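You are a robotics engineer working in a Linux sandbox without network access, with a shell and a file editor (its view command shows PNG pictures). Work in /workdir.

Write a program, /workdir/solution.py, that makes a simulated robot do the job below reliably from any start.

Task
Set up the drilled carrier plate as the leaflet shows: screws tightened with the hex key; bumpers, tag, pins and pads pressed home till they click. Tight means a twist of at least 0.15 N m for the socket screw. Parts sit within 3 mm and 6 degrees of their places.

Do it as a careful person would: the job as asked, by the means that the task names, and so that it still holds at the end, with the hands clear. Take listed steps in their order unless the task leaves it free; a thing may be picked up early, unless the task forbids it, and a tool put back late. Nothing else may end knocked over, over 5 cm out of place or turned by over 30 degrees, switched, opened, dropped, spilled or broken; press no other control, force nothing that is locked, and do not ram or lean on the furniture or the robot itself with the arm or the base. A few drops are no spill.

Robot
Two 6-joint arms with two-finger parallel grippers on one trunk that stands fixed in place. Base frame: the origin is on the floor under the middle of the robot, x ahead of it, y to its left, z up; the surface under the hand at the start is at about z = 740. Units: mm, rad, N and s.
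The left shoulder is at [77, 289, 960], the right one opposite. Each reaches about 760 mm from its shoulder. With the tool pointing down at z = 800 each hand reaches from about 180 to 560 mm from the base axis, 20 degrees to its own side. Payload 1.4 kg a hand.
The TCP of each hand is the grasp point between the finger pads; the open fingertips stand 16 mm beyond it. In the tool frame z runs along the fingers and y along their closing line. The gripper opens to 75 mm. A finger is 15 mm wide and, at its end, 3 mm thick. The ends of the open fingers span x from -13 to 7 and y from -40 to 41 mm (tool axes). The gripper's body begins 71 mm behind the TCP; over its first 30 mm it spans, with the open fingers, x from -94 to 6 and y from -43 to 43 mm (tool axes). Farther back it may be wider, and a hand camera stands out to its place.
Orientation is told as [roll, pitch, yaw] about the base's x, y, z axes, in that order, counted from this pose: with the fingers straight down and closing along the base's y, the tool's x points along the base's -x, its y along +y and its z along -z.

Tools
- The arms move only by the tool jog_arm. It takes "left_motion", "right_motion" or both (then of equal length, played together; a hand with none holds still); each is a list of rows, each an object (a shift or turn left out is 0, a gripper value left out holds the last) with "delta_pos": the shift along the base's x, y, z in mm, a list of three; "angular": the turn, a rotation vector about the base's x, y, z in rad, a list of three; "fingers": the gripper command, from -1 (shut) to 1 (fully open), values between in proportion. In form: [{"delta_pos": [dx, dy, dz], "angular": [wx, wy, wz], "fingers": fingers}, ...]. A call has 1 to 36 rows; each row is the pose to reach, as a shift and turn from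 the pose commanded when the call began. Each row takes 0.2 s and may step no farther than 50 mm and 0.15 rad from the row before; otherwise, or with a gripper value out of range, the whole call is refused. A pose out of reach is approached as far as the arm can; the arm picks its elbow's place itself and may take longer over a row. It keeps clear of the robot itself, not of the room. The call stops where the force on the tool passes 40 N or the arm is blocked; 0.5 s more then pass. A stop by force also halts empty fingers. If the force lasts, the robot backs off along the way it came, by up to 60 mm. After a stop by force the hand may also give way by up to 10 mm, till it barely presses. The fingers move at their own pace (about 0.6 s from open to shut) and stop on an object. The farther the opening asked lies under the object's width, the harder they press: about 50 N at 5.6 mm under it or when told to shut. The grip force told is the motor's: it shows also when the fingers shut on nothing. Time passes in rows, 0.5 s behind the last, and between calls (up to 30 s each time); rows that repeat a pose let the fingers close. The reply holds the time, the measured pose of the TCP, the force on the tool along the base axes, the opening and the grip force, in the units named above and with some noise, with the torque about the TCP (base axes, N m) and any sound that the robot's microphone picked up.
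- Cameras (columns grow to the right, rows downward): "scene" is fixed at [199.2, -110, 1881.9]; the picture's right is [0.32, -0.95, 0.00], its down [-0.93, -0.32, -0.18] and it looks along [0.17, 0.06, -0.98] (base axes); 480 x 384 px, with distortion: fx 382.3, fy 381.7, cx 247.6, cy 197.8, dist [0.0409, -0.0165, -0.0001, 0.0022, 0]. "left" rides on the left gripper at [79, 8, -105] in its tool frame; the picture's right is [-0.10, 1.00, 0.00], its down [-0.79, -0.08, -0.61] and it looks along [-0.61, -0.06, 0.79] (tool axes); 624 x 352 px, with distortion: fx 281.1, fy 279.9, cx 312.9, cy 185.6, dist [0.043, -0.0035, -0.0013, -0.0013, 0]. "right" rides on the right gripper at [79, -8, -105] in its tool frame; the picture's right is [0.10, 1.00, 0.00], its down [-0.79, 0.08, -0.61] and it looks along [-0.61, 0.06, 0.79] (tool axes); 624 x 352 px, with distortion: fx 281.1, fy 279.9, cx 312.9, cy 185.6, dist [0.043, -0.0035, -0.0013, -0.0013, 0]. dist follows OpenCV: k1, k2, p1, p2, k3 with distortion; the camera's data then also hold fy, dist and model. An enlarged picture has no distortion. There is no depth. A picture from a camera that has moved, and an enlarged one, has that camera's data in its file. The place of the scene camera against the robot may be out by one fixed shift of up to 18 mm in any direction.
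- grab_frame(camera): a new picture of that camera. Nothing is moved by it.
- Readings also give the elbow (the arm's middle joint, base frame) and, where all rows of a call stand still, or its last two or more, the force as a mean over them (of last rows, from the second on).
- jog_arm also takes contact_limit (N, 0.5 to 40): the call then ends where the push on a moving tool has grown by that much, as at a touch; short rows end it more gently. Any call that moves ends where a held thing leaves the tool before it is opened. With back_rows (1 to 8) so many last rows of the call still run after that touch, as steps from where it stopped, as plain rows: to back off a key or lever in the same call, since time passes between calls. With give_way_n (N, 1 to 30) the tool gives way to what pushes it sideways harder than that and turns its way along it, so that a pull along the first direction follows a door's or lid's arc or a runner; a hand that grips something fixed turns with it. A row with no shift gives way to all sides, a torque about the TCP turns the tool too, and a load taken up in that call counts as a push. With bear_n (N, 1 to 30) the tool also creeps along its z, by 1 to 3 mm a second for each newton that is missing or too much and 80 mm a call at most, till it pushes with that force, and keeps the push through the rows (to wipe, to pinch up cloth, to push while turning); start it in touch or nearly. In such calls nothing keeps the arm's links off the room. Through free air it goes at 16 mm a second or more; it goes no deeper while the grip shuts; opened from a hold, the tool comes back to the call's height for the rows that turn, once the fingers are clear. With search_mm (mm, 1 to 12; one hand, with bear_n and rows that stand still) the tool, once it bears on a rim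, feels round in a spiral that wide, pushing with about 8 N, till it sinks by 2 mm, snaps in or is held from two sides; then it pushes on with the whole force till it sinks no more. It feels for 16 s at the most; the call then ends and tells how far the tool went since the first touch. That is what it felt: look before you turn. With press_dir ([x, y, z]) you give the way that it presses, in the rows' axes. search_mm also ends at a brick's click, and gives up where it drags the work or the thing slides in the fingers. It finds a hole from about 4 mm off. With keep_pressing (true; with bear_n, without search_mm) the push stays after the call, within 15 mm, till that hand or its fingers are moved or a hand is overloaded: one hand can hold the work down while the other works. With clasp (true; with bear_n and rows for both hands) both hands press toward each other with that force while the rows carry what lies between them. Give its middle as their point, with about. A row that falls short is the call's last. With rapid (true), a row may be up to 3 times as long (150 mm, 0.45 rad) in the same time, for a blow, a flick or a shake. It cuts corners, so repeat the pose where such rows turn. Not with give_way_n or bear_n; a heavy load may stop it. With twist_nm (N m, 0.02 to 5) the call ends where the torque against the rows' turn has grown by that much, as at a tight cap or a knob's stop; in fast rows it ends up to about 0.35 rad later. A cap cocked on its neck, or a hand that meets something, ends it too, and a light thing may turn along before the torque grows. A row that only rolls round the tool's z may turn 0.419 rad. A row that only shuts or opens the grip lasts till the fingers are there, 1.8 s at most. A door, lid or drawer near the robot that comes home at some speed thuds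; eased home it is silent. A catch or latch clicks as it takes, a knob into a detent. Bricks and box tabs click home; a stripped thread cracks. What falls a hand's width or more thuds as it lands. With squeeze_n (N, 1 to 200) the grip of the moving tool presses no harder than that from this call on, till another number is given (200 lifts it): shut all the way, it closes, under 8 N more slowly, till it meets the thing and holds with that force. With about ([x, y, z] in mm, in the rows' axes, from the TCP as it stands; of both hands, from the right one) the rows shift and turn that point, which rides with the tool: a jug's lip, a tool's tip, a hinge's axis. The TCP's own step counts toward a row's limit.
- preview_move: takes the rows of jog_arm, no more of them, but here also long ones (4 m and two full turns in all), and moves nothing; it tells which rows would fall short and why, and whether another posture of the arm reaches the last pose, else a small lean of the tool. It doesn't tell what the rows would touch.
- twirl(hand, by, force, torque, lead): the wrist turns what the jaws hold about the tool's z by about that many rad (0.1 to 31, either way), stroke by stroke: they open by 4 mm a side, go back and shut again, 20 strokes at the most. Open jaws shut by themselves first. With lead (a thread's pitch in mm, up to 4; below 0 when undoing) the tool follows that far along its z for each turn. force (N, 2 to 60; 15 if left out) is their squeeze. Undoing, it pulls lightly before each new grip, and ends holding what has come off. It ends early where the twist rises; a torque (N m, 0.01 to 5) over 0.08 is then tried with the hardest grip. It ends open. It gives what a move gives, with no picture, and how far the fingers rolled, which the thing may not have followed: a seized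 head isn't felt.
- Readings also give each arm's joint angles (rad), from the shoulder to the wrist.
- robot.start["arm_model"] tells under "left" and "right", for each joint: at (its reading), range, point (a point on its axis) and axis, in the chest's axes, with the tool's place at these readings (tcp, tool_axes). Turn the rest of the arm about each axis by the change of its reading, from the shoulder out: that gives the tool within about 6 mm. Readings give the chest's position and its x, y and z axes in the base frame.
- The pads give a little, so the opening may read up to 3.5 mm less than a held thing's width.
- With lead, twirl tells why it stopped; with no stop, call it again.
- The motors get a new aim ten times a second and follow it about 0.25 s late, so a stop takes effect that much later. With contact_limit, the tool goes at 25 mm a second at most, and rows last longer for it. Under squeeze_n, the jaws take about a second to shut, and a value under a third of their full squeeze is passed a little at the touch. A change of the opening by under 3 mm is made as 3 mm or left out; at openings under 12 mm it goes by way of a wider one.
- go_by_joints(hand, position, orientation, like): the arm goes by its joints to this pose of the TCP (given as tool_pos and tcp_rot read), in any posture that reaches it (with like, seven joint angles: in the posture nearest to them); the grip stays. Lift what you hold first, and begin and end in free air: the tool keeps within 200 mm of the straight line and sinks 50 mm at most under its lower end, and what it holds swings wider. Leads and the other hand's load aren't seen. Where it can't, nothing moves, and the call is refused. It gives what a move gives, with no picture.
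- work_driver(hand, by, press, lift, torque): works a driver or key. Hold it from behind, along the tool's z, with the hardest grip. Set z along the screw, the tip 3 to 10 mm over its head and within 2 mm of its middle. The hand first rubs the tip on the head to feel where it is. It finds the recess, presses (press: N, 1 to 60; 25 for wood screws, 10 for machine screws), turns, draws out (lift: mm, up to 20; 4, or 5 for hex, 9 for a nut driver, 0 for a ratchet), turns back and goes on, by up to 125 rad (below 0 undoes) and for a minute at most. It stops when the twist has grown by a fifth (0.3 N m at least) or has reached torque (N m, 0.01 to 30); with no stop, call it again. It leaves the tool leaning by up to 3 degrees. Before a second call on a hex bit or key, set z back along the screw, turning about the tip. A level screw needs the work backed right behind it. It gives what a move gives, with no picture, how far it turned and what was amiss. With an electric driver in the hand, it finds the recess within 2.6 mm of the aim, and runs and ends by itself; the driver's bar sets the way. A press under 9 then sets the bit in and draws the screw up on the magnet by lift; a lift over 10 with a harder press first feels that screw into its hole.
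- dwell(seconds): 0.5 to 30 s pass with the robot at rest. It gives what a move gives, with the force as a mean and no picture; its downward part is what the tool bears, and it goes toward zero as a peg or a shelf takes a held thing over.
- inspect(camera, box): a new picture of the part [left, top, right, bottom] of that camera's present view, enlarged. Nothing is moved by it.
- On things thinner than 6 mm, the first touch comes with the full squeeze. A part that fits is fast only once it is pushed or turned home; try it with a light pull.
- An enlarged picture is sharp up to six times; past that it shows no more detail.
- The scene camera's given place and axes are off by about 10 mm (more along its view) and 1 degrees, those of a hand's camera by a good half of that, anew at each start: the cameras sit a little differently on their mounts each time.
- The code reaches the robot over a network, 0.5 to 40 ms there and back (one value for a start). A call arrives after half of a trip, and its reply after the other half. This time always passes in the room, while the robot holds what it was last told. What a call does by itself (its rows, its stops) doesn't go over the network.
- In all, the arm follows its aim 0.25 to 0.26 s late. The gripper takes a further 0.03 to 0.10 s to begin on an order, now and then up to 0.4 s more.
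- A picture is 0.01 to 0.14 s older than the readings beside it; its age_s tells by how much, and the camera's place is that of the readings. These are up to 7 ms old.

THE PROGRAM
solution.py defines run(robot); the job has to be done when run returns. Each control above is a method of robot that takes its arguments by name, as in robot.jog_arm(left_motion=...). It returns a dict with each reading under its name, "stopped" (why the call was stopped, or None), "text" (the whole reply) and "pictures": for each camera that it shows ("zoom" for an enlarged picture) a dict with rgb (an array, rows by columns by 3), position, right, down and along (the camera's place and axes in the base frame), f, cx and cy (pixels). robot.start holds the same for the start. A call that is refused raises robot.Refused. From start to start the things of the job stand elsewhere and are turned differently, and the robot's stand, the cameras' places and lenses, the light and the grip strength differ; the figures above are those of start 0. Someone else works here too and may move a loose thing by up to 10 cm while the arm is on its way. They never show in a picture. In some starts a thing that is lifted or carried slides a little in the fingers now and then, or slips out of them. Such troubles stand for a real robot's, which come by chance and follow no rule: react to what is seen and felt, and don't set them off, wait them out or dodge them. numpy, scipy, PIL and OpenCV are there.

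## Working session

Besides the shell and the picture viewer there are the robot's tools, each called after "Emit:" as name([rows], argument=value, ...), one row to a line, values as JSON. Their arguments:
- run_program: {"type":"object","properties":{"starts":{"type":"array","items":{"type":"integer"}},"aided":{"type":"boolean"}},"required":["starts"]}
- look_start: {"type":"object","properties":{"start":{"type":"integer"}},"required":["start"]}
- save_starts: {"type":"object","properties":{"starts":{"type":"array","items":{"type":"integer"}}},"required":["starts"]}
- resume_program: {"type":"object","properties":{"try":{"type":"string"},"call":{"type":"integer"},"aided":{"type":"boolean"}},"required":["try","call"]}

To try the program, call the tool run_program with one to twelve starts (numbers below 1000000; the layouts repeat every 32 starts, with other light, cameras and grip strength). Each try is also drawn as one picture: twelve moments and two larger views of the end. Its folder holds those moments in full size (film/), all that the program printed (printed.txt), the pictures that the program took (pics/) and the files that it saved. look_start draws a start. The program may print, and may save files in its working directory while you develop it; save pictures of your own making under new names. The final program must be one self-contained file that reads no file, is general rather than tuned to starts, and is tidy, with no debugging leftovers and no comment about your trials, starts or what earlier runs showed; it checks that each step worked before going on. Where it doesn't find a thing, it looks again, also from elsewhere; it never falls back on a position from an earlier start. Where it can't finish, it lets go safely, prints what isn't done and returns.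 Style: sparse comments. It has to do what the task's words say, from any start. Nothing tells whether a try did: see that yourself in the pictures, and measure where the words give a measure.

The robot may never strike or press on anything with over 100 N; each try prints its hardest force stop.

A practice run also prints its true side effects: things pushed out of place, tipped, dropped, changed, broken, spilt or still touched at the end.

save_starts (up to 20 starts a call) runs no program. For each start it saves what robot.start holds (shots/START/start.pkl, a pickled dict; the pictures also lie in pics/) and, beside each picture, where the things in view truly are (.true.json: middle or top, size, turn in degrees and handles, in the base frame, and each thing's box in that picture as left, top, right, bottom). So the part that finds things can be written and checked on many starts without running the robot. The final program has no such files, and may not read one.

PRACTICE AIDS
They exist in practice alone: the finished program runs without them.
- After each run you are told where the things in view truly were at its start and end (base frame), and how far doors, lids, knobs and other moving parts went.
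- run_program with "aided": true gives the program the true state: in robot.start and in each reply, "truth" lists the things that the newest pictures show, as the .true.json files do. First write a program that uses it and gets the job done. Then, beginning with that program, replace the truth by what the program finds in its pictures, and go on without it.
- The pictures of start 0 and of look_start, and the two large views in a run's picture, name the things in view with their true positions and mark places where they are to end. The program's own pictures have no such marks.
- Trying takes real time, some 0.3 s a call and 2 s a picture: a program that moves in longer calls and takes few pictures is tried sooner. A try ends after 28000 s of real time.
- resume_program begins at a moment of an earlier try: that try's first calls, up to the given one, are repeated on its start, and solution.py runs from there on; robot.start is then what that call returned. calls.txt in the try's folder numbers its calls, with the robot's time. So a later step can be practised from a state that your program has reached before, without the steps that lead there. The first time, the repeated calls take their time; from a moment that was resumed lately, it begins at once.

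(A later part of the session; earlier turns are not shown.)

View /workdir/v/b.png

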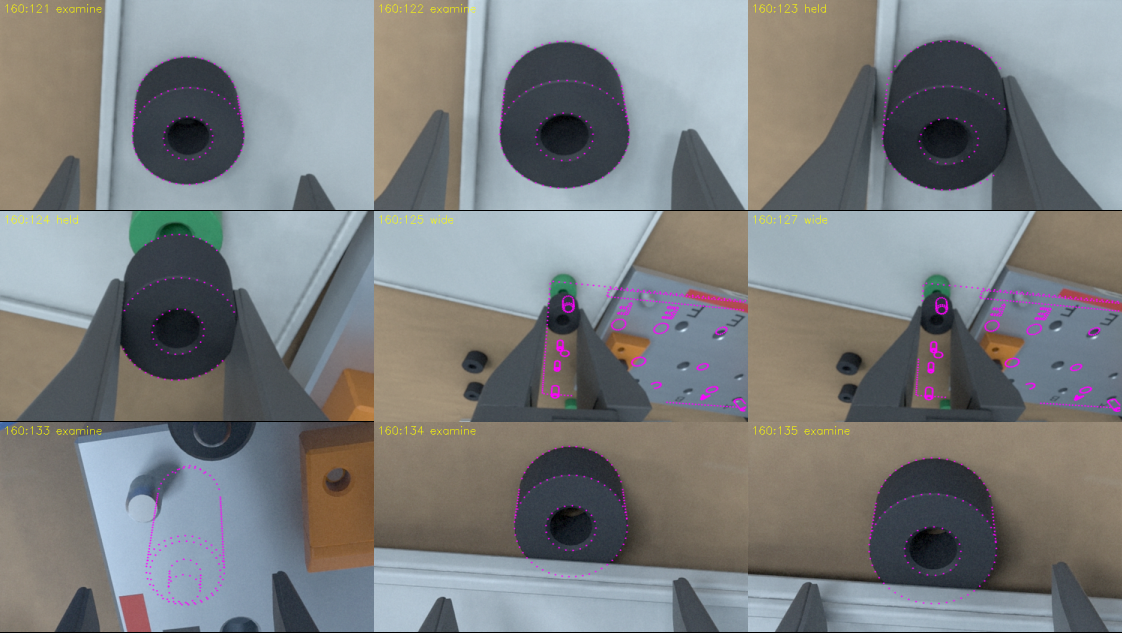

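View /workdir/v/c.png

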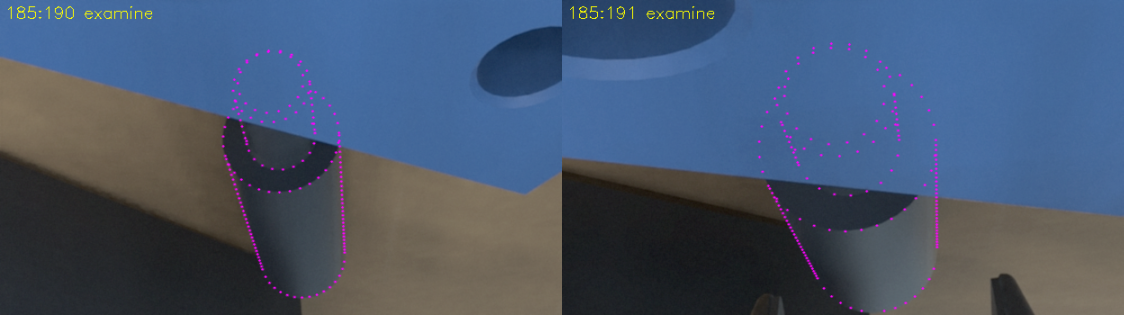

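View /workdir/v/a.png

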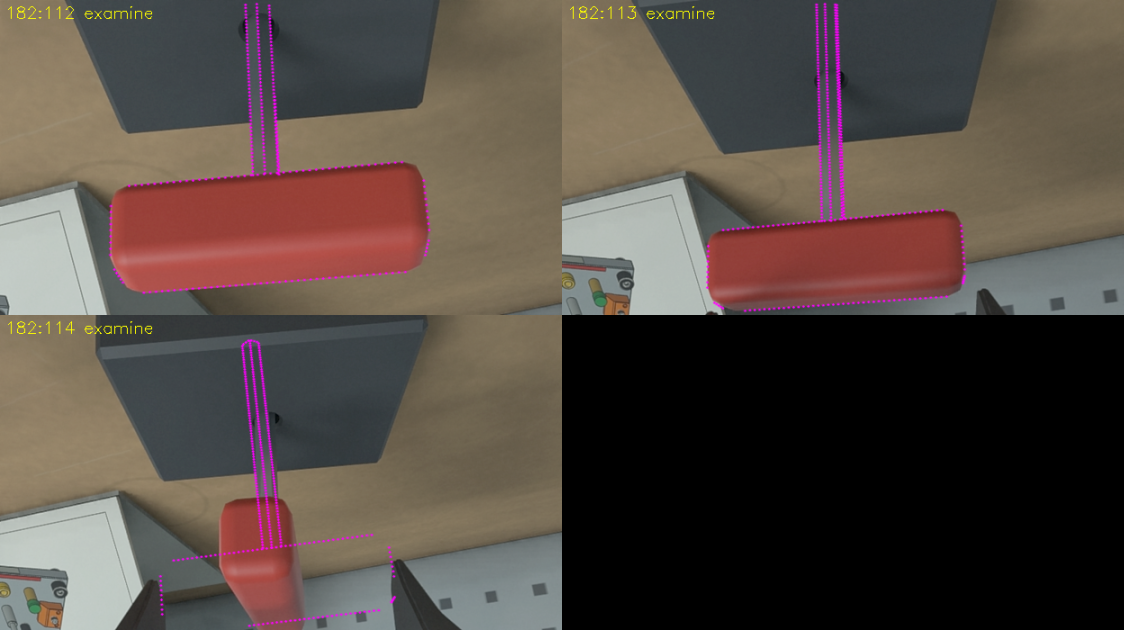

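```bash
cd /workdir; wc -l src/*; ls dev; grep -n "^def \|^class \|^    def " src/f_world.py src/g_plan.py src/h_moves.py src/i_hands.py src/j_fit.py src/k_screws.py src/l_job.py
```

```text
    99 src/a_geom.py
   319 src/b_shapes.py
   187 src/c_vision.py
   340 src/d_arm.py
    73 src/e_plate.py
   279 src/f_world.py
   432 src/g_plan.py
   198 src/h_moves.py
   228 src/i_hands.py
   180 src/j_fit.py
   295 src/k_screws.py
   261 src/l_job.py
  2891 total
__pycache__
att.py
base.py
body.pkl
bodyx.pkl
cal0.py
ck
colours.pkl
drive.py
drive_ins.py
e1.py
e2.py
e200.py
e201.py
e29.py
e3.py
e30.py
e4.py
e5.py
ed.py
ev.sh
ex1.pkl
ex2_0.pkl
ex2_3.pkl
ex2_30.pkl
ex3_0.pkl
ex3_1.pkl
ex3_2.pkl
ex3_30.pkl
ex4_0.pkl
ex4_19.pkl
ex4_6.pkl
ex4r_0.pkl
ex4r_19.pkl
ex4r_6.pkl
ex5.py
ex6.py
ex6_0.pkl
fing.py
flex.pkl
hand.pkl
harness.py
ins0.pkl
ins0b.pkl
ins8b.pkl
key0.pkl
key1.pkl
keysum.py
ky.py
lands0.pkl
lands8.pkl
let.py
lg.sh
lib.py
log.sh
mock.py
near.py
pairs0.pkl
pfit.py
plan.py
plates.pkl
plot.py
seq.py
show.py
stair.npy
stub.py
sv
t1.pkl
t1.py
t10.py
t100.py
t101.py
t102.py
t103.py
t11.pkl
t11.py
t110.py
t111.py
t112.py
t113.py
t12.py
t120.py
t121.py
t122.py
t13.py
t14.py
t15.py
t2.py
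t20.py
t21.py
t22.py
t23.py
t24.py
t25.py
t26.py
t27.py
t28.py
t3.py
t30.py
t31.py
t4.py
t40.py
t41.py
t42.py
t5.py
t50.py
t51.py
t52.py
t53.py
t54.py
t55.py
t56.py
t6.py
t60.py
t61.py
t62.py
t63.py
t64.py
t7.py
t70.py
t71.py
t72.py
t73.py
t8.py
t80.py
t81.pkl
t81.py
t82.py
t83.py
t84.py
t85.py
t86.py
t87.py
t88.py
t89.py
t9.py
t90.py
t91.py
t92.py
t93.py
t94.py
t95.py
t96.py
t97.py
t98.py
t99.py
tl.sh
topv.py
util.py
vw.py
src/f_world.py:4:class Thing:
src/f_world.py:5:    def __init__(self, kind, pose, fill=1.0, edges=1.0):
src/f_world.py:10:    def middle(self):
src/f_world.py:14:def placed(kind, x):
src/f_world.py:20:def pose_of(kind, x):
src/f_world.py:25:class Guess:
src/f_world.py:26:    def __init__(self, kind, chosen, gain, area, x, pose=None):
src/f_world.py:31:class Evidence:
src/f_world.py:34:    def __init__(self, world, views, colour, known):
src/f_world.py:47:    def read(self, i, P):
src/f_world.py:54:    def mean(self, P):
src/f_world.py:58:    def rate(self, kind, x, chosen):
src/f_world.py:71:    def near(self, point, most=9):
src/f_world.py:76:    def search(self, kind, x, spread, chosen, rounds=6, count=50):
src/f_world.py:89:    def explain(self, thing):
src/f_world.py:94:class World:
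src/f_world.py:97:    def __init__(self, plate, views):
src/f_world.py:109:    def grid(self, step):
src/f_world.py:113:    def all(self, *kinds):
src/f_world.py:116:    def floor(self, P):
src/f_world.py:123:    def inside(self, P):
src/f_world.py:128:    def over_hole(self, kind, point):
src/f_world.py:132:    def blind(self, view, colour, known):
src/f_world.py:144:    def blockers(self, *without):
src/f_world.py:150:    def refine(self, kind, pose, views, doubt, free=False):
src/f_world.py:157:    def find_fixture(self, views, kind):
src/f_world.py:171:    def guesses(self, evidence, kind, seed):
src/f_world.py:190:    def propped(self, evidence, seed, chosen):
src/f_world.py:197:    def is_above_floor(self, guess):
src/f_world.py:201:    def judge(self, evidence, guesses):
src/f_world.py:214:    def detect(self, views, kinds):
src/f_world.py:236:    def in_rack(self, views, kind):
src/f_world.py:252:    def clashes(self, thing):
src/f_world.py:257:    def coverage(self, view, P):
src/f_world.py:265:    def missing(self):
src/f_world.py:268:    def find_missing(self, views):
src/g_plan.py:5:class Room:
src/g_plan.py:10:    def __init__(self, world, *without):
src/g_plan.py:27:    def fill(self, top, hull, pose, carve=0):
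src/g_plan.py:40:    def lack(self, tools, cloud, ease=0):
src/g_plan.py:50:def make_hand_points():
src/g_plan.py:61:def hand_cloud(arm, width, loaded=False, stroke=0):
src/g_plan.py:75:def reach_cost(arm, tools):
src/g_plan.py:81:def pose_costs(arm, room, tools, widths, spare):
src/g_plan.py:110:def off_finger(P):
src/g_plan.py:114:class Leg:
src/g_plan.py:117:    def __init__(self, arm, grasp, width, cost, take=None, before=None, leave=None, aloft=False):
src/g_plan.py:121:    def chain(self):
src/g_plan.py:126:def grasps(kind):
src/g_plan.py:147:def spins(count):
src/g_plan.py:151:def stack(legs):
src/g_plan.py:155:def stances(arm, room, kind, pose, legs, spare, exact=False):
src/g_plan.py:173:def pickups(arms, room, kind, pose, before=None, leave=None, cost=0):
src/g_plan.py:183:def rough_pickup(world, arms, thing):
src/g_plan.py:214:def plan_drag(world, arms, thing):
src/g_plan.py:250:def setdowns(room, kind, pose, legs, overshoot=0):
src/g_plan.py:260:def resting_poses(world, room, kind, tilts):
src/g_plan.py:279:def relays(world, arms, room, kind, legs):
src/g_plan.py:285:def meetings(kind):
src/g_plan.py:292:def meeting_costs(arm, room, poses, legs):
src/g_plan.py:302:def handovers(arms, room, kind, legs, options):
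src/g_plan.py:330:def hands_apart(first, taker, second, turn):
src/g_plan.py:345:def sparse_cloud(arm, width):
src/g_plan.py:350:def plan_route(world, arms, thing, seats):
src/g_plan.py:373:class Seat:
src/g_plan.py:376:    def __init__(self, world, name, kind, x, y, z, entry, yaw=0.0, under=None):
src/g_plan.py:383:    def below(self):
src/g_plan.py:387:    def root(self):
src/g_plan.py:391:    def pose(self):
src/g_plan.py:395:class KeyStand(Seat):
src/g_plan.py:398:    def __init__(self, world, key):
src/g_plan.py:403:    def adapt(self, arm):
src/g_plan.py:416:    def root(self):
src/g_plan.py:420:def make_steps(world):
src/g_plan.py:422:    def hole(name, kind, depth):
src/h_moves.py:11:def parked(arm):
src/h_moves.py:15:def is_parked(arm):
src/h_moves.py:19:def perch(arm, room, cloud, M, extra):
src/h_moves.py:39:def hand_distance(tools, cloud, other):
src/h_moves.py:46:def free_path(arm, room, cloud, start, end, other=None):
src/h_moves.py:48:    def clear(a, b):
src/h_moves.py:69:class Worker:
src/h_moves.py:72:    def __init__(self, robot):
src/h_moves.py:77:    def other(self, arm):
src/h_moves.py:80:    def travel(self, arm, M, width=None, alone=True):
src/h_moves.py:89:    def park(self, arm):
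src/h_moves.py:93:    def swing(self, arm, q, width=None):
src/h_moves.py:98:    def calibration_poses(self, arm, plate):
src/h_moves.py:113:    def sweep(self, arm):
src/h_moves.py:130:    def survey(self):
src/h_moves.py:147:    def look_at(self, spot, earlier=(), enlarged=False):
src/h_moves.py:168:    def look_round(self, views, count):
src/h_moves.py:183:    def stock_take(self, views):
src/i_hands.py:8:class Gone(Trouble):
src/i_hands.py:11:    def __init__(self, thing):
src/i_hands.py:16:def widened(points, margin):
src/i_hands.py:20:def around(thing, pose, margin):
src/i_hands.py:24:def colour_fill(world, view, thing, pose):
src/i_hands.py:37:class Handler(Worker):
src/i_hands.py:38:    def opening(self, arm, room, tool, width):
src/i_hands.py:45:    def examine(self, arm, thing, doubt):
src/i_hands.py:62:    def grip(self, arm, thing, leg, tool, opening):
src/i_hands.py:75:    def let_go(self, arm, spare=8):
src/i_hands.py:79:    def take_hold(self, thing, leg):
src/i_hands.py:105:    def pick(self, thing, leg):
src/i_hands.py:109:    def fit_held(self, arm, views, doubt, others=()):
src/i_hands.py:136:    def find_tip(self, arm, view, doubt, shun_black):
src/i_hands.py:153:    def check_grip(self, arm):
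src/i_hands.py:159:    def hand_over(self, thing, leg):
src/i_hands.py:191:    def aim(self, arm, pose, tool, rise=0.0):
src/i_hands.py:198:    def rise(self, arm, height=22):
src/i_hands.py:202:    def drag(self, thing, arm, tool, move):
src/i_hands.py:219:    def set_down(self, arm, pose, tool):
src/j_fit.py:8:class Astray(Trouble):
src/j_fit.py:12:class Balked(Trouble):
src/j_fit.py:16:class Fitter(Handler):
src/j_fit.py:19:    def align(self, arm, seat, views, doubt, hidden=()):
src/j_fit.py:37:    def sight(self, arm, seat, doubt):
src/j_fit.py:51:    def offset(self, arm, seat):
src/j_fit.py:54:    def push(self, arm, seat, tool, force):
src/j_fit.py:64:    def get_bearings(self, arm, seat):
src/j_fit.py:74:    def check_reach(self, arm, room, seat, tool):
src/j_fit.py:79:    def touch_down(self, arm, room, seat, tool, nudge):
src/j_fit.py:92:    def sinks(self, arm, seat, tool):
src/j_fit.py:107:    def enter(self, arm, seat, tool):
src/j_fit.py:128:    def press(self, arm, seat, tool):
src/j_fit.py:145:    def seen_height(self, arm, seat):
src/j_fit.py:161:    def confirm(self, seat, arm=None):
src/k_screws.py:8:def widest_turn(arm, room, pivot, grasp, cloud):
src/k_screws.py:18:def head_grasp(lean):
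src/k_screws.py:24:def turning(arm, pivot, grasp, first, last, sink=0.0):
src/k_screws.py:30:def key_grasp(lean):
src/k_screws.py:36:def key_tool(arm, seat, turn, place):
src/k_screws.py:40:def lookout(arm, room, seat, turn):
src/k_screws.py:52:def corner_angle(view, top):
src/k_screws.py:60:def socket(screw_seat):
src/k_screws.py:65:class Screwer(Fitter):
src/k_screws.py:66:    def screw_height(self, arm, seat, doubt):
src/k_screws.py:79:    def stroke(self, arm, screw, grasp, first, span):
src/k_screws.py:94:    def run_down(self, seat):
src/k_screws.py:122:    def take_key(self, key, seats):
src/k_screws.py:141:    def socket_angle(self, arm, seat):
src/k_screws.py:150:    def land_key(self, arm, seat, turn, aim, depth):
src/k_screws.py:159:    def wiggle_key(self, arm, seat, turn, aim, wiggle):
src/k_screws.py:164:    def sight_line(self, arm, seat):
src/k_screws.py:167:    def sight_tip(self, arm, seat):
src/k_screws.py:175:    def find_socket(self, arm, seat, turn, spread, wiggle):
src/k_screws.py:192:    def find_hole(self, arm, stand):
src/k_screws.py:206:    def twist_on(self, arm):
src/k_screws.py:209:    def move_key(self, arm, seat, turn, place, press):
src/k_screws.py:217:    def turn_key(self, arm, seat, turn, last):
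src/k_screws.py:233:    def draw_key(self, arm, seat, turn):
src/k_screws.py:245:    def tighten(self, arm, screw_seat):
src/k_screws.py:272:    def stand_key(self, arm, stand):
src/l_job.py:9:class Job(Screwer):
src/l_job.py:10:    def loose(self, *kinds):
src/l_job.py:13:    def holder(self):
src/l_job.py:16:    def is_late(self):
src/l_job.py:19:    def search(self, spot):
src/l_job.py:35:    def find_again(self, thing):
src/l_job.py:41:    def find_fixtures_again(self):
src/l_job.py:61:    def recover(self, trouble):
src/l_job.py:88:    def persist(self, action, *arguments, tries=5):
src/l_job.py:102:    def put_aside(self, arm):
src/l_job.py:115:    def free_hands(self, keep=None):
src/l_job.py:120:    def follow_route(self, thing, legs):
src/l_job.py:134:    def neighbours(self, kind, pose, within):
src/l_job.py:139:    def has_room(self, seat):
src/l_job.py:142:    def clear_way(self, seat):
src/l_job.py:148:    def fetch(self, seats):
src/l_job.py:178:    def draw_near(self, thing, rather_slide):
src/l_job.py:193:    def fit_one(self, seats):
src/l_job.py:202:    def return_key(self, stand):
src/l_job.py:211:    def use_key(self, stand, seats):
src/l_job.py:221:    def tighten_screws(self, seats):
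src/l_job.py:231:    def work(self):
src/l_job.py:244:    def run(self):
src/l_job.py:260:def run(robot):
```

```bash
cd /workdir; cat src/f_world.py; sed -n 1,125p src/g_plan.py
```

```text
# ---------------------------------------------------------------- finding the things

class Thing:
    def __init__(self, kind, pose, fill=1.0, edges=1.0):
        self.kind, self.pose, self.shape = kind, pose, kind.shape
        self.home, self.fill, self.edges = False, fill, edges
        self.sure = edges > 0.38 and fill > 0.3 and 2 * edges + fill > 1.42

    def middle(self):
        return apply(self.pose, self.shape.middle)


def placed(kind, x):
    """Rotations and origins for rows of x: the middle's place, the yaw and the tilt."""
    R = Rotation.from_euler('ZY', x[:, 3:]).as_matrix()
    return R, x[:, :3] - R @ kind.shape.middle


def pose_of(kind, x):
    R, origin = placed(kind, x[None])
    return frame(R[0], origin[0])


class Guess:
    def __init__(self, kind, chosen, gain, area, x, pose=None):
        self.kind, self.chosen, self.gain, self.area, self.x = kind, chosen, gain, area, x
        self.pose = pose_of(kind, x) if pose is None else pose


class Evidence:
    """For one colour, how much each pixel of the views speaks for (+) or against (-) a thing of that colour."""

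    def __init__(self, world, views, colour, known):
        self.views, self.maps, self.lenses = views, [], []
        taken = np.max([COLOURS[name] for name in (colour, 'black', 'green', 'orange', 'brass', 'red')], axis=0)
        table = np.int8(100 * (COLOURS[colour] + taken - 1)) | 1
        for view in views:
            votes = table.take(view.tones)
            if colour == 'steel':
                votes[(votes > 0) & (cv2.morphologyEx(np.uint8(votes > -50), cv2.MORPH_OPEN, np.ones((5, 5), np.uint8)) == 0)] = -1
            votes[world.blind(view, colour, known)] = 0
            self.maps.append(np.pad(votes, 1))
            K = np.array([[view.f[0], 0, view.c[0] + 1.5], [0, view.f[1], view.c[1] + 1.5], [0, 0, 1]])
            self.lenses.append(np.float32(K @ inv(view.pose)[:3]))

    def read(self, i, P):
        lens, votes = self.lenses[i], self.maps[i]
        u, v, depth = lens[:, :3] @ np.float32(P).reshape(-1, 3).T + lens[:, 3:]
        depth = np.maximum(depth, 1)
        u, v = np.int32((u / depth).clip(0, votes.shape[1] - 1)), np.int32((v / depth).clip(0, votes.shape[0] - 1))
        return votes.take(v * votes.shape[1] + u).reshape(P.shape[:-1]) * np.float32(0.01)

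    def mean(self, P):
        votes = np.array([self.read(i, P) for i in range(len(self.views))])
        return votes.sum(0) / ((votes != 0).sum(0) + 0.5)

    def rate(self, kind, x, chosen):
        """The area of outline that speaks for each guess, and the area that can be judged at all."""
        R, origin = placed(kind, x)
        middles, normals = kind.painted.skin
        P = np.float32(middles @ R.transpose(0, 2, 1) + origin[:, None])
        gain, area = np.zeros((2, len(x)))
        for i in chosen:
            ray = self.views[i].pose[:3, 3] - x[:, :3]
            facing = np.maximum((unit(ray)[:, None] @ R)[:, 0] @ normals.T, 0) * np.minimum(1, 350 / norm(ray, axis=1))[:, None] ** 2
            votes = self.read(i, P)
            gain, area = gain + (facing * votes).sum(1), area + (facing * (votes != 0)).sum(1)
        return gain, area

    def near(self, point, most=9):
        around = point + box(-12, 12, -12, 12, 0, 20)
        worth = [np.mean(self.read(i, around) != 0) / norm(view.pose[:3, 3] - point) for i, view in enumerate(self.views)]
        return [i for i in np.argsort(worth)[::-1][:most] if worth[i] > 0]

    def search(self, kind, x, spread, chosen, rounds=6, count=50):
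        rng, spread = np.random.default_rng(0), np.array(spread, float)
        for _ in range(rounds):
            tries = x + spread * rng.standard_normal((count, 5))
            tries[0] = x
            gain, area = self.rate(kind, tries, chosen)
            order = np.argsort(-gain)
            x = tries[order[0]]
            off = tries[order[:7]] - x
            off[:, 3] = wrap(off[:, 3])
            spread = np.minimum(spread, 0.7 * np.sqrt(np.mean(off ** 2, axis=0)) + 0.25 * spread)
        return gain[order[0]], area[order[0]], x

    def explain(self, thing):
        for view, votes in zip(self.views, self.maps):
            votes[np.pad(view.outline(thing.shape, thing.pose, 2), 1) & (votes > 0)] = 0


class World:
    """What is known to stand on the bench."""

    def __init__(self, plate, views):
        self.plate, self.things, self.ghosts, self.bench = plate, [], [], None
        grid = np.mgrid[100:1100:10, -900:900:10, TABLE:TABLE + 1].transpose(1, 2, 3, 0)[:, :, 0]
        wood = np.uint8(Evidence(self, views, 'wood', []).mean(grid) > 0.2)
        _, labels, stats, _ = cv2.connectedComponentsWithStats(cv2.morphologyEx(wood, cv2.MORPH_OPEN, np.ones((3, 3), np.uint8)))
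        top = apply(inv(plate), grid[np.isin(labels, 1 + np.flatnonzero(stats[1:, 4] > 300))])
        low, high = np.percentile(top, (0.2, 99.8), axis=0)
        self.bench = Thing(Kind('bench', 'wood', 1, Shape().add_solid(box(low[0] - 5, high[0] + 5, low[1] - 5, high[1] + 5, -1, 0))),
                           level(plate, TABLE))
        for kind in (LEAFLET, TRAY, RACK, BLOCK):
            self.things += self.find_fixture(views, kind)

    def grid(self, step):
        low, high = self.bench.kind.corners.min(0), self.bench.kind.corners.max(0)
        return apply(self.bench.pose, np.mgrid[low[0]:high[0]:step, low[1]:high[1]:step, 0:1].transpose(1, 2, 3, 0)[:, :, 0])

    def all(self, *kinds):
        return [thing for thing in self.things if thing.kind in kinds]

    def floor(self, P):
        z = np.full(P.shape[:-1], TABLE)
        for shape, pose, top in [(PLATE, self.plate, PLATE_TOP)] + [(thing.shape, thing.pose, TABLE + thing.kind.height - (thing.kind is TRAY))
                                                                    for thing in self.all(TRAY, RACK, BLOCK)]:
            z[(abs(apply(inv(pose), P)[..., :2]) < shape.hulls[0].max(0)[:2]).all(-1)] = top
        return z

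    def inside(self, P):
        """How far the points lie inside the bench's edge."""
        P, corners = apply(inv(self.bench.pose), P)[..., :2], self.bench.kind.corners[:, :2]
        return np.minimum(P - corners.min(0), corners.max(0) - P).min(-1)

    def over_hole(self, kind, point):
        holes = [apply(thing.pose, (x, y, 0)) for thing in self.all(RACK) for x, y, _ in RACK_HOLES]
        return any(norm((hole - point)[:2]) < 18 for hole in (holes if kind is not KEY else [thing.middle() for thing in self.all(BLOCK)]))

    def blind(self, view, colour, known):
        """The pixels that say nothing about a loose thing of this colour."""
        mask = view.outline(view.hand, view.tool, 1.5)
        if self.bench and colour != 'red':
            mask |= ~view.outline(self.bench.shape, self.bench.pose)
        if colour in ('steel', 'pale', 'wood'):
            mask |= view.outline(PLATE, self.plate, 4)
        for thing in known:
            if thing.kind in (LEAFLET, KEY) or thing.kind.colour == colour or {thing.kind.colour, colour} == {'black', 'steel'}:
                mask |= view.outline(thing.shape, thing.pose, 6 if thing.kind is LEAFLET else 2.5)
        return mask

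    def blockers(self, *without):
        """A function that lists what may hide an edge in a view."""
        solid = [(PLATE, self.plate, -0.3)] + [(thing.shape, thing.pose, -0.3 if thing.kind in (TRAY, RACK, BLOCK) else 0.5)
                                               for thing in self.things if thing not in without]
        return lambda view: own_hand(view) + solid

    def refine(self, kind, pose, views, doubt, free=False):
        """Fit a resting thing's edges to the views; the doubt is that of its place on the floor."""
        middle = apply(pose, kind.shape.middle)
        turn = 1e-3 if kind.round and abs(pose[2, 2]) > 0.999 else 0.1
        sigma = [doubt] * 3 + [0.15] * 3 if free else [doubt, doubt, 0.05, 1e-3, 1e-3, turn]
        return fit(kind.shape, pose, [(view, view.pose) for view in views], sigma, shift(middle), self.blockers(), colour=kind.colour)

    def find_fixture(self, views, kind):
        evidence, spots = Evidence(self, views, kind.colour, self.things), self.grid(22).reshape(-1, 3)
        z = TABLE + kind.height / 2
        spots = spots[np.argsort(-evidence.mean(spots * (1, 1, 0) + (0, 0, min(z, TABLE + 30))))[:len(spots) // 5]]
        x = np.c_[spots[:, :2], np.tile((z, heading(self.plate[:3, 0]), 0), (len(spots), 1))]
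        x = x[np.argmax(evidence.rate(kind, x, range(0, len(views), 2))[0])]
        gain, area, x = evidence.search(kind, x, (15, 15, 0, 0.25, 0), range(len(views)), 8)
        if gain < 0.35 * area or area < 2000:
            return []
        chosen = [views[i] for i in evidence.near(x[:3] * (1, 1, 0) + (-70 * (kind is LEAFLET), 0, TABLE), 8)]
        rough = max((self.refine(kind, pose_of(kind, x) @ shift(back, 0, 0), chosen, 12 if back else 5)
                     for back in ((20, 40, 60) if kind is LEAFLET else (0,))), key=lambda found: found.score)
        return [Thing(kind, self.refine(kind, rough.pose, chosen, 2).pose)]

    def guesses(self, evidence, kind, seed):
        """The ways in which such a thing may rest near the seed, by the colours."""
        chosen, options = evidence.near(seed), []
        floors = np.unique(self.floor(seed + box(-9, 9, -9, 9, 0, 0)))
        for tilt in kind.rests:
            lift = -((kind.corners - kind.shape.middle) @ ry(tilt)[2]).min()
            for z in floors if tilt or not kind.stub or not self.over_hole(kind, seed) else [floors.max() - kind.stub]:
                turn = 0 if kind.round and np.sin(tilt) < 0.01 else 2
                reach = 6 + 0.3 * kind.height * np.sin(tilt)
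                found = evidence.search(kind, np.r_[seed[:2], z + lift, 0, tilt], (reach, reach, 0, turn, 0), chosen, 4, 30 + 50 * turn)
                for flip in np.arange(0, 6, np.pi / (2 if kind is GUIDE else 1))[:4 if turn else 1] if found[0] > 0.05 * found[1] else ():
                    options.append(Guess(kind, chosen, *evidence.search(kind, found[2] + (0, 0, 0, flip, 0), (3, 3, 0, 0.1 * turn, 0), chosen, 4, 30)))
        best = max(options, key=lambda guess: guess.gain, default=None)
        if best and kind.stub > 12 and kind is not KEY and best.gain < 0.7 * best.area:
            options.append(Guess(kind, chosen, *evidence.search(kind, np.r_[best.x[:4], 0.9], (8, 8, 6, 2, 0.5), chosen, 9, 150)))
        if kind is KEY:
            options = [guess for guess in options + self.propped(evidence, seed, chosen) if not guess.x[4] or self.is_above_floor(guess)]
        return options

    def propped(self, evidence, seed, chosen):
        """A fallen key may lean on something: find its handle in any pose, and swing the shaft about that."""
        gain, area, x = max((evidence.search(HANDLE, np.r_[seed + height * EZ, 0, tilt], (10, 10, 8, 2, 0.4), chosen, 10, 150)
                             for height, tilt in ((12, 1.5), (25, 1.2), (35, 0.4))), key=lambda found: found[0])
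        swings = spins(30) if gain > max(0.3 * area, 200) and not self.over_hole(KEY, x[:3]) else []
        return [Guess(KEY, chosen, gain, area, x, pose_of(HANDLE, x) @ swing @ TO_HANDLE) for swing in swings]

    def is_above_floor(self, guess):
        shaft = apply(guess.pose, np.outer((0, 25, 50), EZ))
        return (shaft[:, 2] > self.floor(shaft) - 8).all()

    def judge(self, evidence, guesses):
        """The guess whose edges and colours fit best."""
        top = max([guess.gain for guess in guesses], default=0)
        rivals = sorted((guess for guess in guesses if guess.gain > max(0.62 * top, 0.2 * guess.area)), key=lambda guess: -guess.gain)
        rivals = rivals[:6] + [guess for guess in rivals[6:] if guess.kind is KEY]
        for guess in rivals:
            usual = guess.x[4] in guess.kind.rests
            found = self.refine(guess.kind, guess.pose, [evidence.views[i] for i in guess.chosen[:4]], 2.5, not usual)
            sunk = 0 if usual else TABLE - apply(found.pose, guess.kind.corners)[:, 2].min()
            guess.pose, guess.edges = shift(0, 0, max(sunk, 0)) @ found.pose, found.score
            guess.worth = (0.1 + found.score) * np.sqrt(guess.gain) * (1 if guess.x[4] == guess.kind.rests[0] else 0.93 if usual else 0.85)
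        return max(rivals, key=lambda guess: guess.worth, default=None)

    def detect(self, views, kinds):
        """Add the things of these kinds, all of one colour, that the views show for sure; returns the doubtful finds."""
        evidence, grid, doubtful = Evidence(self, views, kinds[0].colour, self.things), self.grid(4), []
        grid[..., 2] = self.floor(grid)
        heights = (8, 30, 57) if KEY in kinds else (5, 16)
        heat = cv2.GaussianBlur(np.max([evidence.mean(grid + (0, 0, z)) for z in heights], axis=0).astype(np.float32), (0, 0), 0.7)
        for _ in range(6 * sum(kind.count for kind in kinds) + 4):
            peak, wanted = np.unravel_index(np.argmax(heat), heat.shape), [kind for kind in kinds if kind in self.missing()]
            if heat[peak] < -0.3 or not wanted:
                break
            heat[norm(grid[..., :2] - grid[peak][:2], axis=2) < 22] = -1
            if evidence.mean(grid[peak] + np.outer(heights, EZ)).max() > -0.2:
                best = self.judge(evidence, [guess for kind in wanted for guess in self.guesses(evidence, kind, grid[peak])])
                if best and best.area > 0.1 * min(len(views), 3) * norm(best.kind.painted.skin[1], axis=1).sum():
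                    thing = Thing(best.kind, best.pose, best.gain / best.area, best.edges)
                    if thing.sure and not self.clashes(thing):
                        self.things.append(thing)
                        evidence.explain(thing)
                    else:
                        doubtful.append(thing)
        return doubtful

    def in_rack(self, views, kind):
        """Finds of such a thing standing or leaning in the holes of the rack."""
        evidence, found, radius = Evidence(self, views, kind.colour, self.things), [], kind.corners[kind.corners[:, 2] < 5, 0].max()
        for rack, (x, y, bore) in itertools.product(self.all(RACK), RACK_HOLES):
            pose, lean = rack.pose @ shift(x, y, RACK.height - kind.stub), 0.08 * (bore - radius) if kind is SCREW else 0.04
            chosen = evidence.near(apply(pose, kind.shape.middle), 4)
            if bore > radius and chosen:
                for doubt in (1, 0.3):
                    best = fit(kind.shape, pose, [(views[i], views[i].pose) for i in chosen], doubt * np.array([1.5, 1.5, 0.5, lean, lean, 1e-3]),
                               shift(apply(pose, 7 * EZ)), self.blockers(), colour=kind.colour)
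                    pose = best.pose
                axis = pose[:3, 2]
                gain, area = evidence.rate(kind, np.r_[apply(pose, kind.shape.middle), heading(axis), angle(axis, EZ)][None], chosen)
                found.append(Thing(kind, pose, max(gain[0] / (area[0] + 1), 0.35 * (kind.colour == 'steel')), best.score * (best.count > 40)))
        return found

    def clashes(self, thing):
        points = apply(thing.pose, thing.kind.cloud)
        return any(np.mean(other.shape.distance(apply(inv(other.pose), points)) < -1.5) > 0.15 * thing.sure or norm(other.middle() - thing.middle()) < 10
                   for other in self.all(*PARTS) if norm(other.middle() - thing.middle()) < 90)

    def coverage(self, view, P):
        uv = view.project(apply(inv(view.pose), P))
        shown = view.inside(uv, 8)
        shown[shown] = ~view.outline(view.hand, view.tool, 3)[tuple(np.int32(uv[shown]).T[::-1])]
        for thing in self.all(LEAFLET, BLOCK):
            shown &= ~thing.shape.hides(apply(inv(thing.pose), view.pose[:3, 3]), apply(inv(thing.pose), P), 5)
        return shown * np.minimum(1.5, (330 / norm(P - view.pose[:3, 3], axis=1)) ** 2)

    def missing(self):
        return [kind for kind in (KEY, *PARTS) for _ in range(kind.count - len(self.all(kind)))]

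    def find_missing(self, views):
        doubtful = []
        for colour in ('red', 'orange', 'green', 'brass', 'black', 'steel'):
            kinds = [kind for kind in dict.fromkeys(self.missing()) if kind.colour == colour]
            doubtful += self.detect(views, kinds) if kinds else []
        for kind in dict.fromkeys(self.missing()):
            doubtful += self.in_rack(views, kind) if kind.stub and kind is not KEY else []
        note('doubtful', [(t.kind.name, t.middle().round(), round(t.fill, 2), round(t.edges, 2)) for t in doubtful if t.edges > 0.2])
        for thing in sorted(doubtful, key=lambda thing: -3 * thing.edges - thing.fill):
            haunted = not thing.sure and thing.kind is not KEY and any(ghost.kind is thing.kind and norm(ghost.middle() - thing.middle()) < 15 for ghost in self.ghosts)
            if thing.kind in self.missing() and thing.fill > 0.1 and 3 * thing.edges + thing.fill > 1.1 and not haunted and not self.clashes(thing):
                self.things.append(thing)


# ---------------------------------------------------------------- room for the hands

class Room:
    """Height maps of all that stands about, widened by growing margins."""
    CELL, CORNER, SIZE = 2.0, np.array([-100.0, -900]), (620, 900)
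    WIDENING = (1, 2, 3, 5, 7, 10, 14)

    def __init__(self, world, *without):
        top = np.full(self.SIZE, 1000, np.float32)
        low, high = world.bench.kind.corners.min(0), world.bench.kind.corners.max(0)
        self.fill(top, box(low[0] - 400, high[0], low[1] - 300, high[1] + 55, 0, 150), world.bench.pose, 600)
        self.fill(top, box(low[0] - 400, high[0], low[1] - 45, high[1] + 55, -1, 0), world.bench.pose, 600)
        self.fill(top, box(-100, 170, -450, 450, 0, 870), np.eye(4))
        for base in BASES.values():
            self.fill(top, prism(circle(*base[:2], 70, 8), 0, 1050), np.eye(4))
        for shape, pose in [(PLATE, world.plate)] + [(thing.shape, thing.pose) for thing in world.things if thing not in without]:
            for hull in shape.hulls:
                self.fill(top, hull, pose)
        maps = []
        for step in range(1, self.WIDENING[-1] + 1):
            top = cv2.dilate(top, cv2.getStructuringElement(cv2.MORPH_CROSS if step % 2 == 0 else cv2.MORPH_RECT, (3, 3)))
            maps += [top] * (step in self.WIDENING)
        self.maps = np.array(maps).ravel()

    def fill(self, top, hull, pose, carve=0):
        P = apply(pose, hull)
        first, last = (np.clip(np.int32((corner[:2] - self.CORNER) // self.CELL + extra), 0, self.SIZE)
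                       for corner, extra in ((P.min(0), 0), (P.max(0), 1)))
        x, y = (self.CORNER[i] + self.CELL * (np.arange(first[i], last[i], dtype=np.float32) + 0.5) for i in (0, 1))
        above, below = np.float32(P[:, 2].max()), np.float32(0)
        for a, b, c, d in np.float32(planes(P)):
            z = -d - a * x[:, None] - b * y
            z = z / c if abs(c) > 0.02 else 1e4 * (z - c * np.float32(P[:, 2].mean()) + 0.3)
            above, below = (np.minimum(above, z), below) if c >= -0.02 else (above, np.maximum(below, z))
        patch = top[first[0]:last[0], first[1]:last[1]]
        patch[...] = np.where(above > np.maximum(below, P[:, 2].min()), above if carve else np.maximum(above, patch), patch)

    def lack(self, tools, cloud, ease=0):
        """How far each tool pose would have to rise for the cloud to be clear; ease asks for more room."""
        points, grade = cloud
        level = np.minimum(np.array([0, 1, 3])[grade] + (0, 1, 2, 4)[ease], len(self.WIDENING) - 1)
        air = np.array([(1.2, 2.5, 6), (1.2, 3.5, 10), (1.2, 5, 15), (18, 20, 24)], np.float32)[ease, grade]
        P = np.float32(tools[:, :3, :3]) @ points.T + np.float32(tools[:, :3, 3:])
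        i, j = (np.int32((P[:, k] - self.CORNER[k]) / self.CELL).clip(0, self.SIZE[k] - 1) for k in (0, 1))
        return (self.maps.take((level * self.SIZE[0] + i) * self.SIZE[1] + j) + air - P[:, 2]).max(1, initial=-99)


def make_hand_points():
    hand = make_hand(0)
    fine, coarse = hand.surface(7), hand.surface(20)
    backs = np.linspace([(6, 3, 16), (0, 3, 16), (-6.5, 3, 16)], [(7, 8, -14), (-12, 8, -14), (-32, 8, -14)], 7).reshape(-1, 3)
    return np.float32(np.vstack([fine[(fine[:, 2] > -25) | (fine[:, 0] > 20)], coarse[(coarse[:, 2] <= -25) & (coarse[:, 0] <= 20)],
                                 backs, backs * (1, -1, 1)]))


HAND_POINTS = make_hand_points()


def hand_cloud(arm, width, loaded=False, stroke=0):
    """Points on the hand and on what it holds, each with a grade of how much room it needs."""
    points = HAND_POINTS[(HAND_POINTS[:, 1] != 0) | (HAND_POINTS[:, 2] < -72)]
    inner = HAND_POINTS[(HAND_POINTS[:, 1] == 0) & (HAND_POINTS[:, 2] >= -72)]
    moving = np.sign(points[:, 1]) * ((points[:, 2] > -61) | (abs(points[:, 1]) == 31))
    points = np.vstack([points + np.outer(moving, EY) * width / 2,
                        *(inner + side * EY * w / 2 for side in (1, -1) for w in {width, width - stroke})])
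    grade = np.int32(points[:, 2] < -5) + ((points[:, 2] < -45) & (points[:, 0] < 60))
    points = points * arm.mirror
    if loaded and arm.held:
        points = np.vstack([points, apply(arm.grip, arm.held.kind.cloud)])
    return np.float32(points), np.r_[grade, np.zeros(len(points) - len(grade), int)]


def reach_cost(arm, tools):
    """Infinite where a pose, or the way up from it, is out of reach; else the more, the nearer the joints' limits."""
    slack = arm.slack(tools)
    return np.where((slack > 0.13) & (arm.slack(shift(0, 0, 30) @ tools) > 0.05), 4 * np.maximum(0.42 - slack, 0), np.inf)


def pose_costs(arm, room, tools, widths, spare):
    """The cost of each tool pose (grasp by turn) with the fingers open by so much more than the grasp's width."""
    costs = reach_cost(arm, tools)
    for width in np.unique(widths):
        cloud = hand_cloud(arm, min(width + spare, 75), stroke=spare)
        left = np.isfinite(costs) & (widths == width)[:, None]
        for ease, penalty in enumerate((np.inf, 1.2, 0.4)):
            tight = room.lack(tools[left], cloud, ease) > 0
            costs[left] += np.where(tight, penalty, 0)
            left[left] = ~tight
    return costs


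# ---------------------------------------------------------------- grasps and routes

FINGER_FACE = planes(np.array([(6, 16), (-6.5, 16), (7, -71), (-92, -71), (-88, -48), (-32, -14)]))
# For each kind, where it can be held: the width there, the zone along its axis, and heights within the zone.
ZONES = {SCREW: ((13, 25, 33, (28.5, 30.5, 33)), (7.8, 0, 25, (4, 9, 15))),
         TAG: ((28, 10, 22, (13, 16, 20.5, 22.8)), (8, 0, 10, (0, 2))),
         BUMPER: ((28, 0, 18, (5, 7.5, 10, 13, 15.5)),),
         PAD: ((24, 0, 14, (4, 7.3, 9, 10.6, 12.5)),),
         THIN_PIN: ((20, 14.5, 54, (22, 34, 46)), (12, 55, 80, (66,))),
         THICK_PIN: ((24, 14.5, 54, (22, 34, 46)), (16, 55, 80, (66,))),
         SHORT_POST: ((20, 14.5, 44, (20, 29, 39)), (11.8, 1, 14.5, (5,))),
         TALL_POST: ((20, 14.5, 64, (23, 40, 56)),),
         GUIDE: ((50, 0, 18, (5, 7.5, 10, 12.5, 15)), (42, 0, 18, (7.3, 8.8, 10.2))),
         KEY: ((72, 80, 102, (91,)), (16, 80, 102, (91, 95)), (6, 30, 80, (52, 62)))}


def off_finger(P):
    return (P[:, ::2] @ FINGER_FACE[:, :2].T + FINGER_FACE[:, 2]).max(1)


class Leg:
    """A stretch of a thing's route, in one hand. The grasp is the tool's pose in the thing's frame."""

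    def __init__(self, arm, grasp, width, cost, take=None, before=None, leave=None, aloft=False):
        self.arm, self.grasp, self.width, self.cost = arm, grasp, width, cost
        self.take, self.before, self.leave, self.aloft, self.rough = take, before, leave, aloft, False

    def chain(self):
        return (self.before.chain() if self.before else []) + [self]


@functools.lru_cache
```

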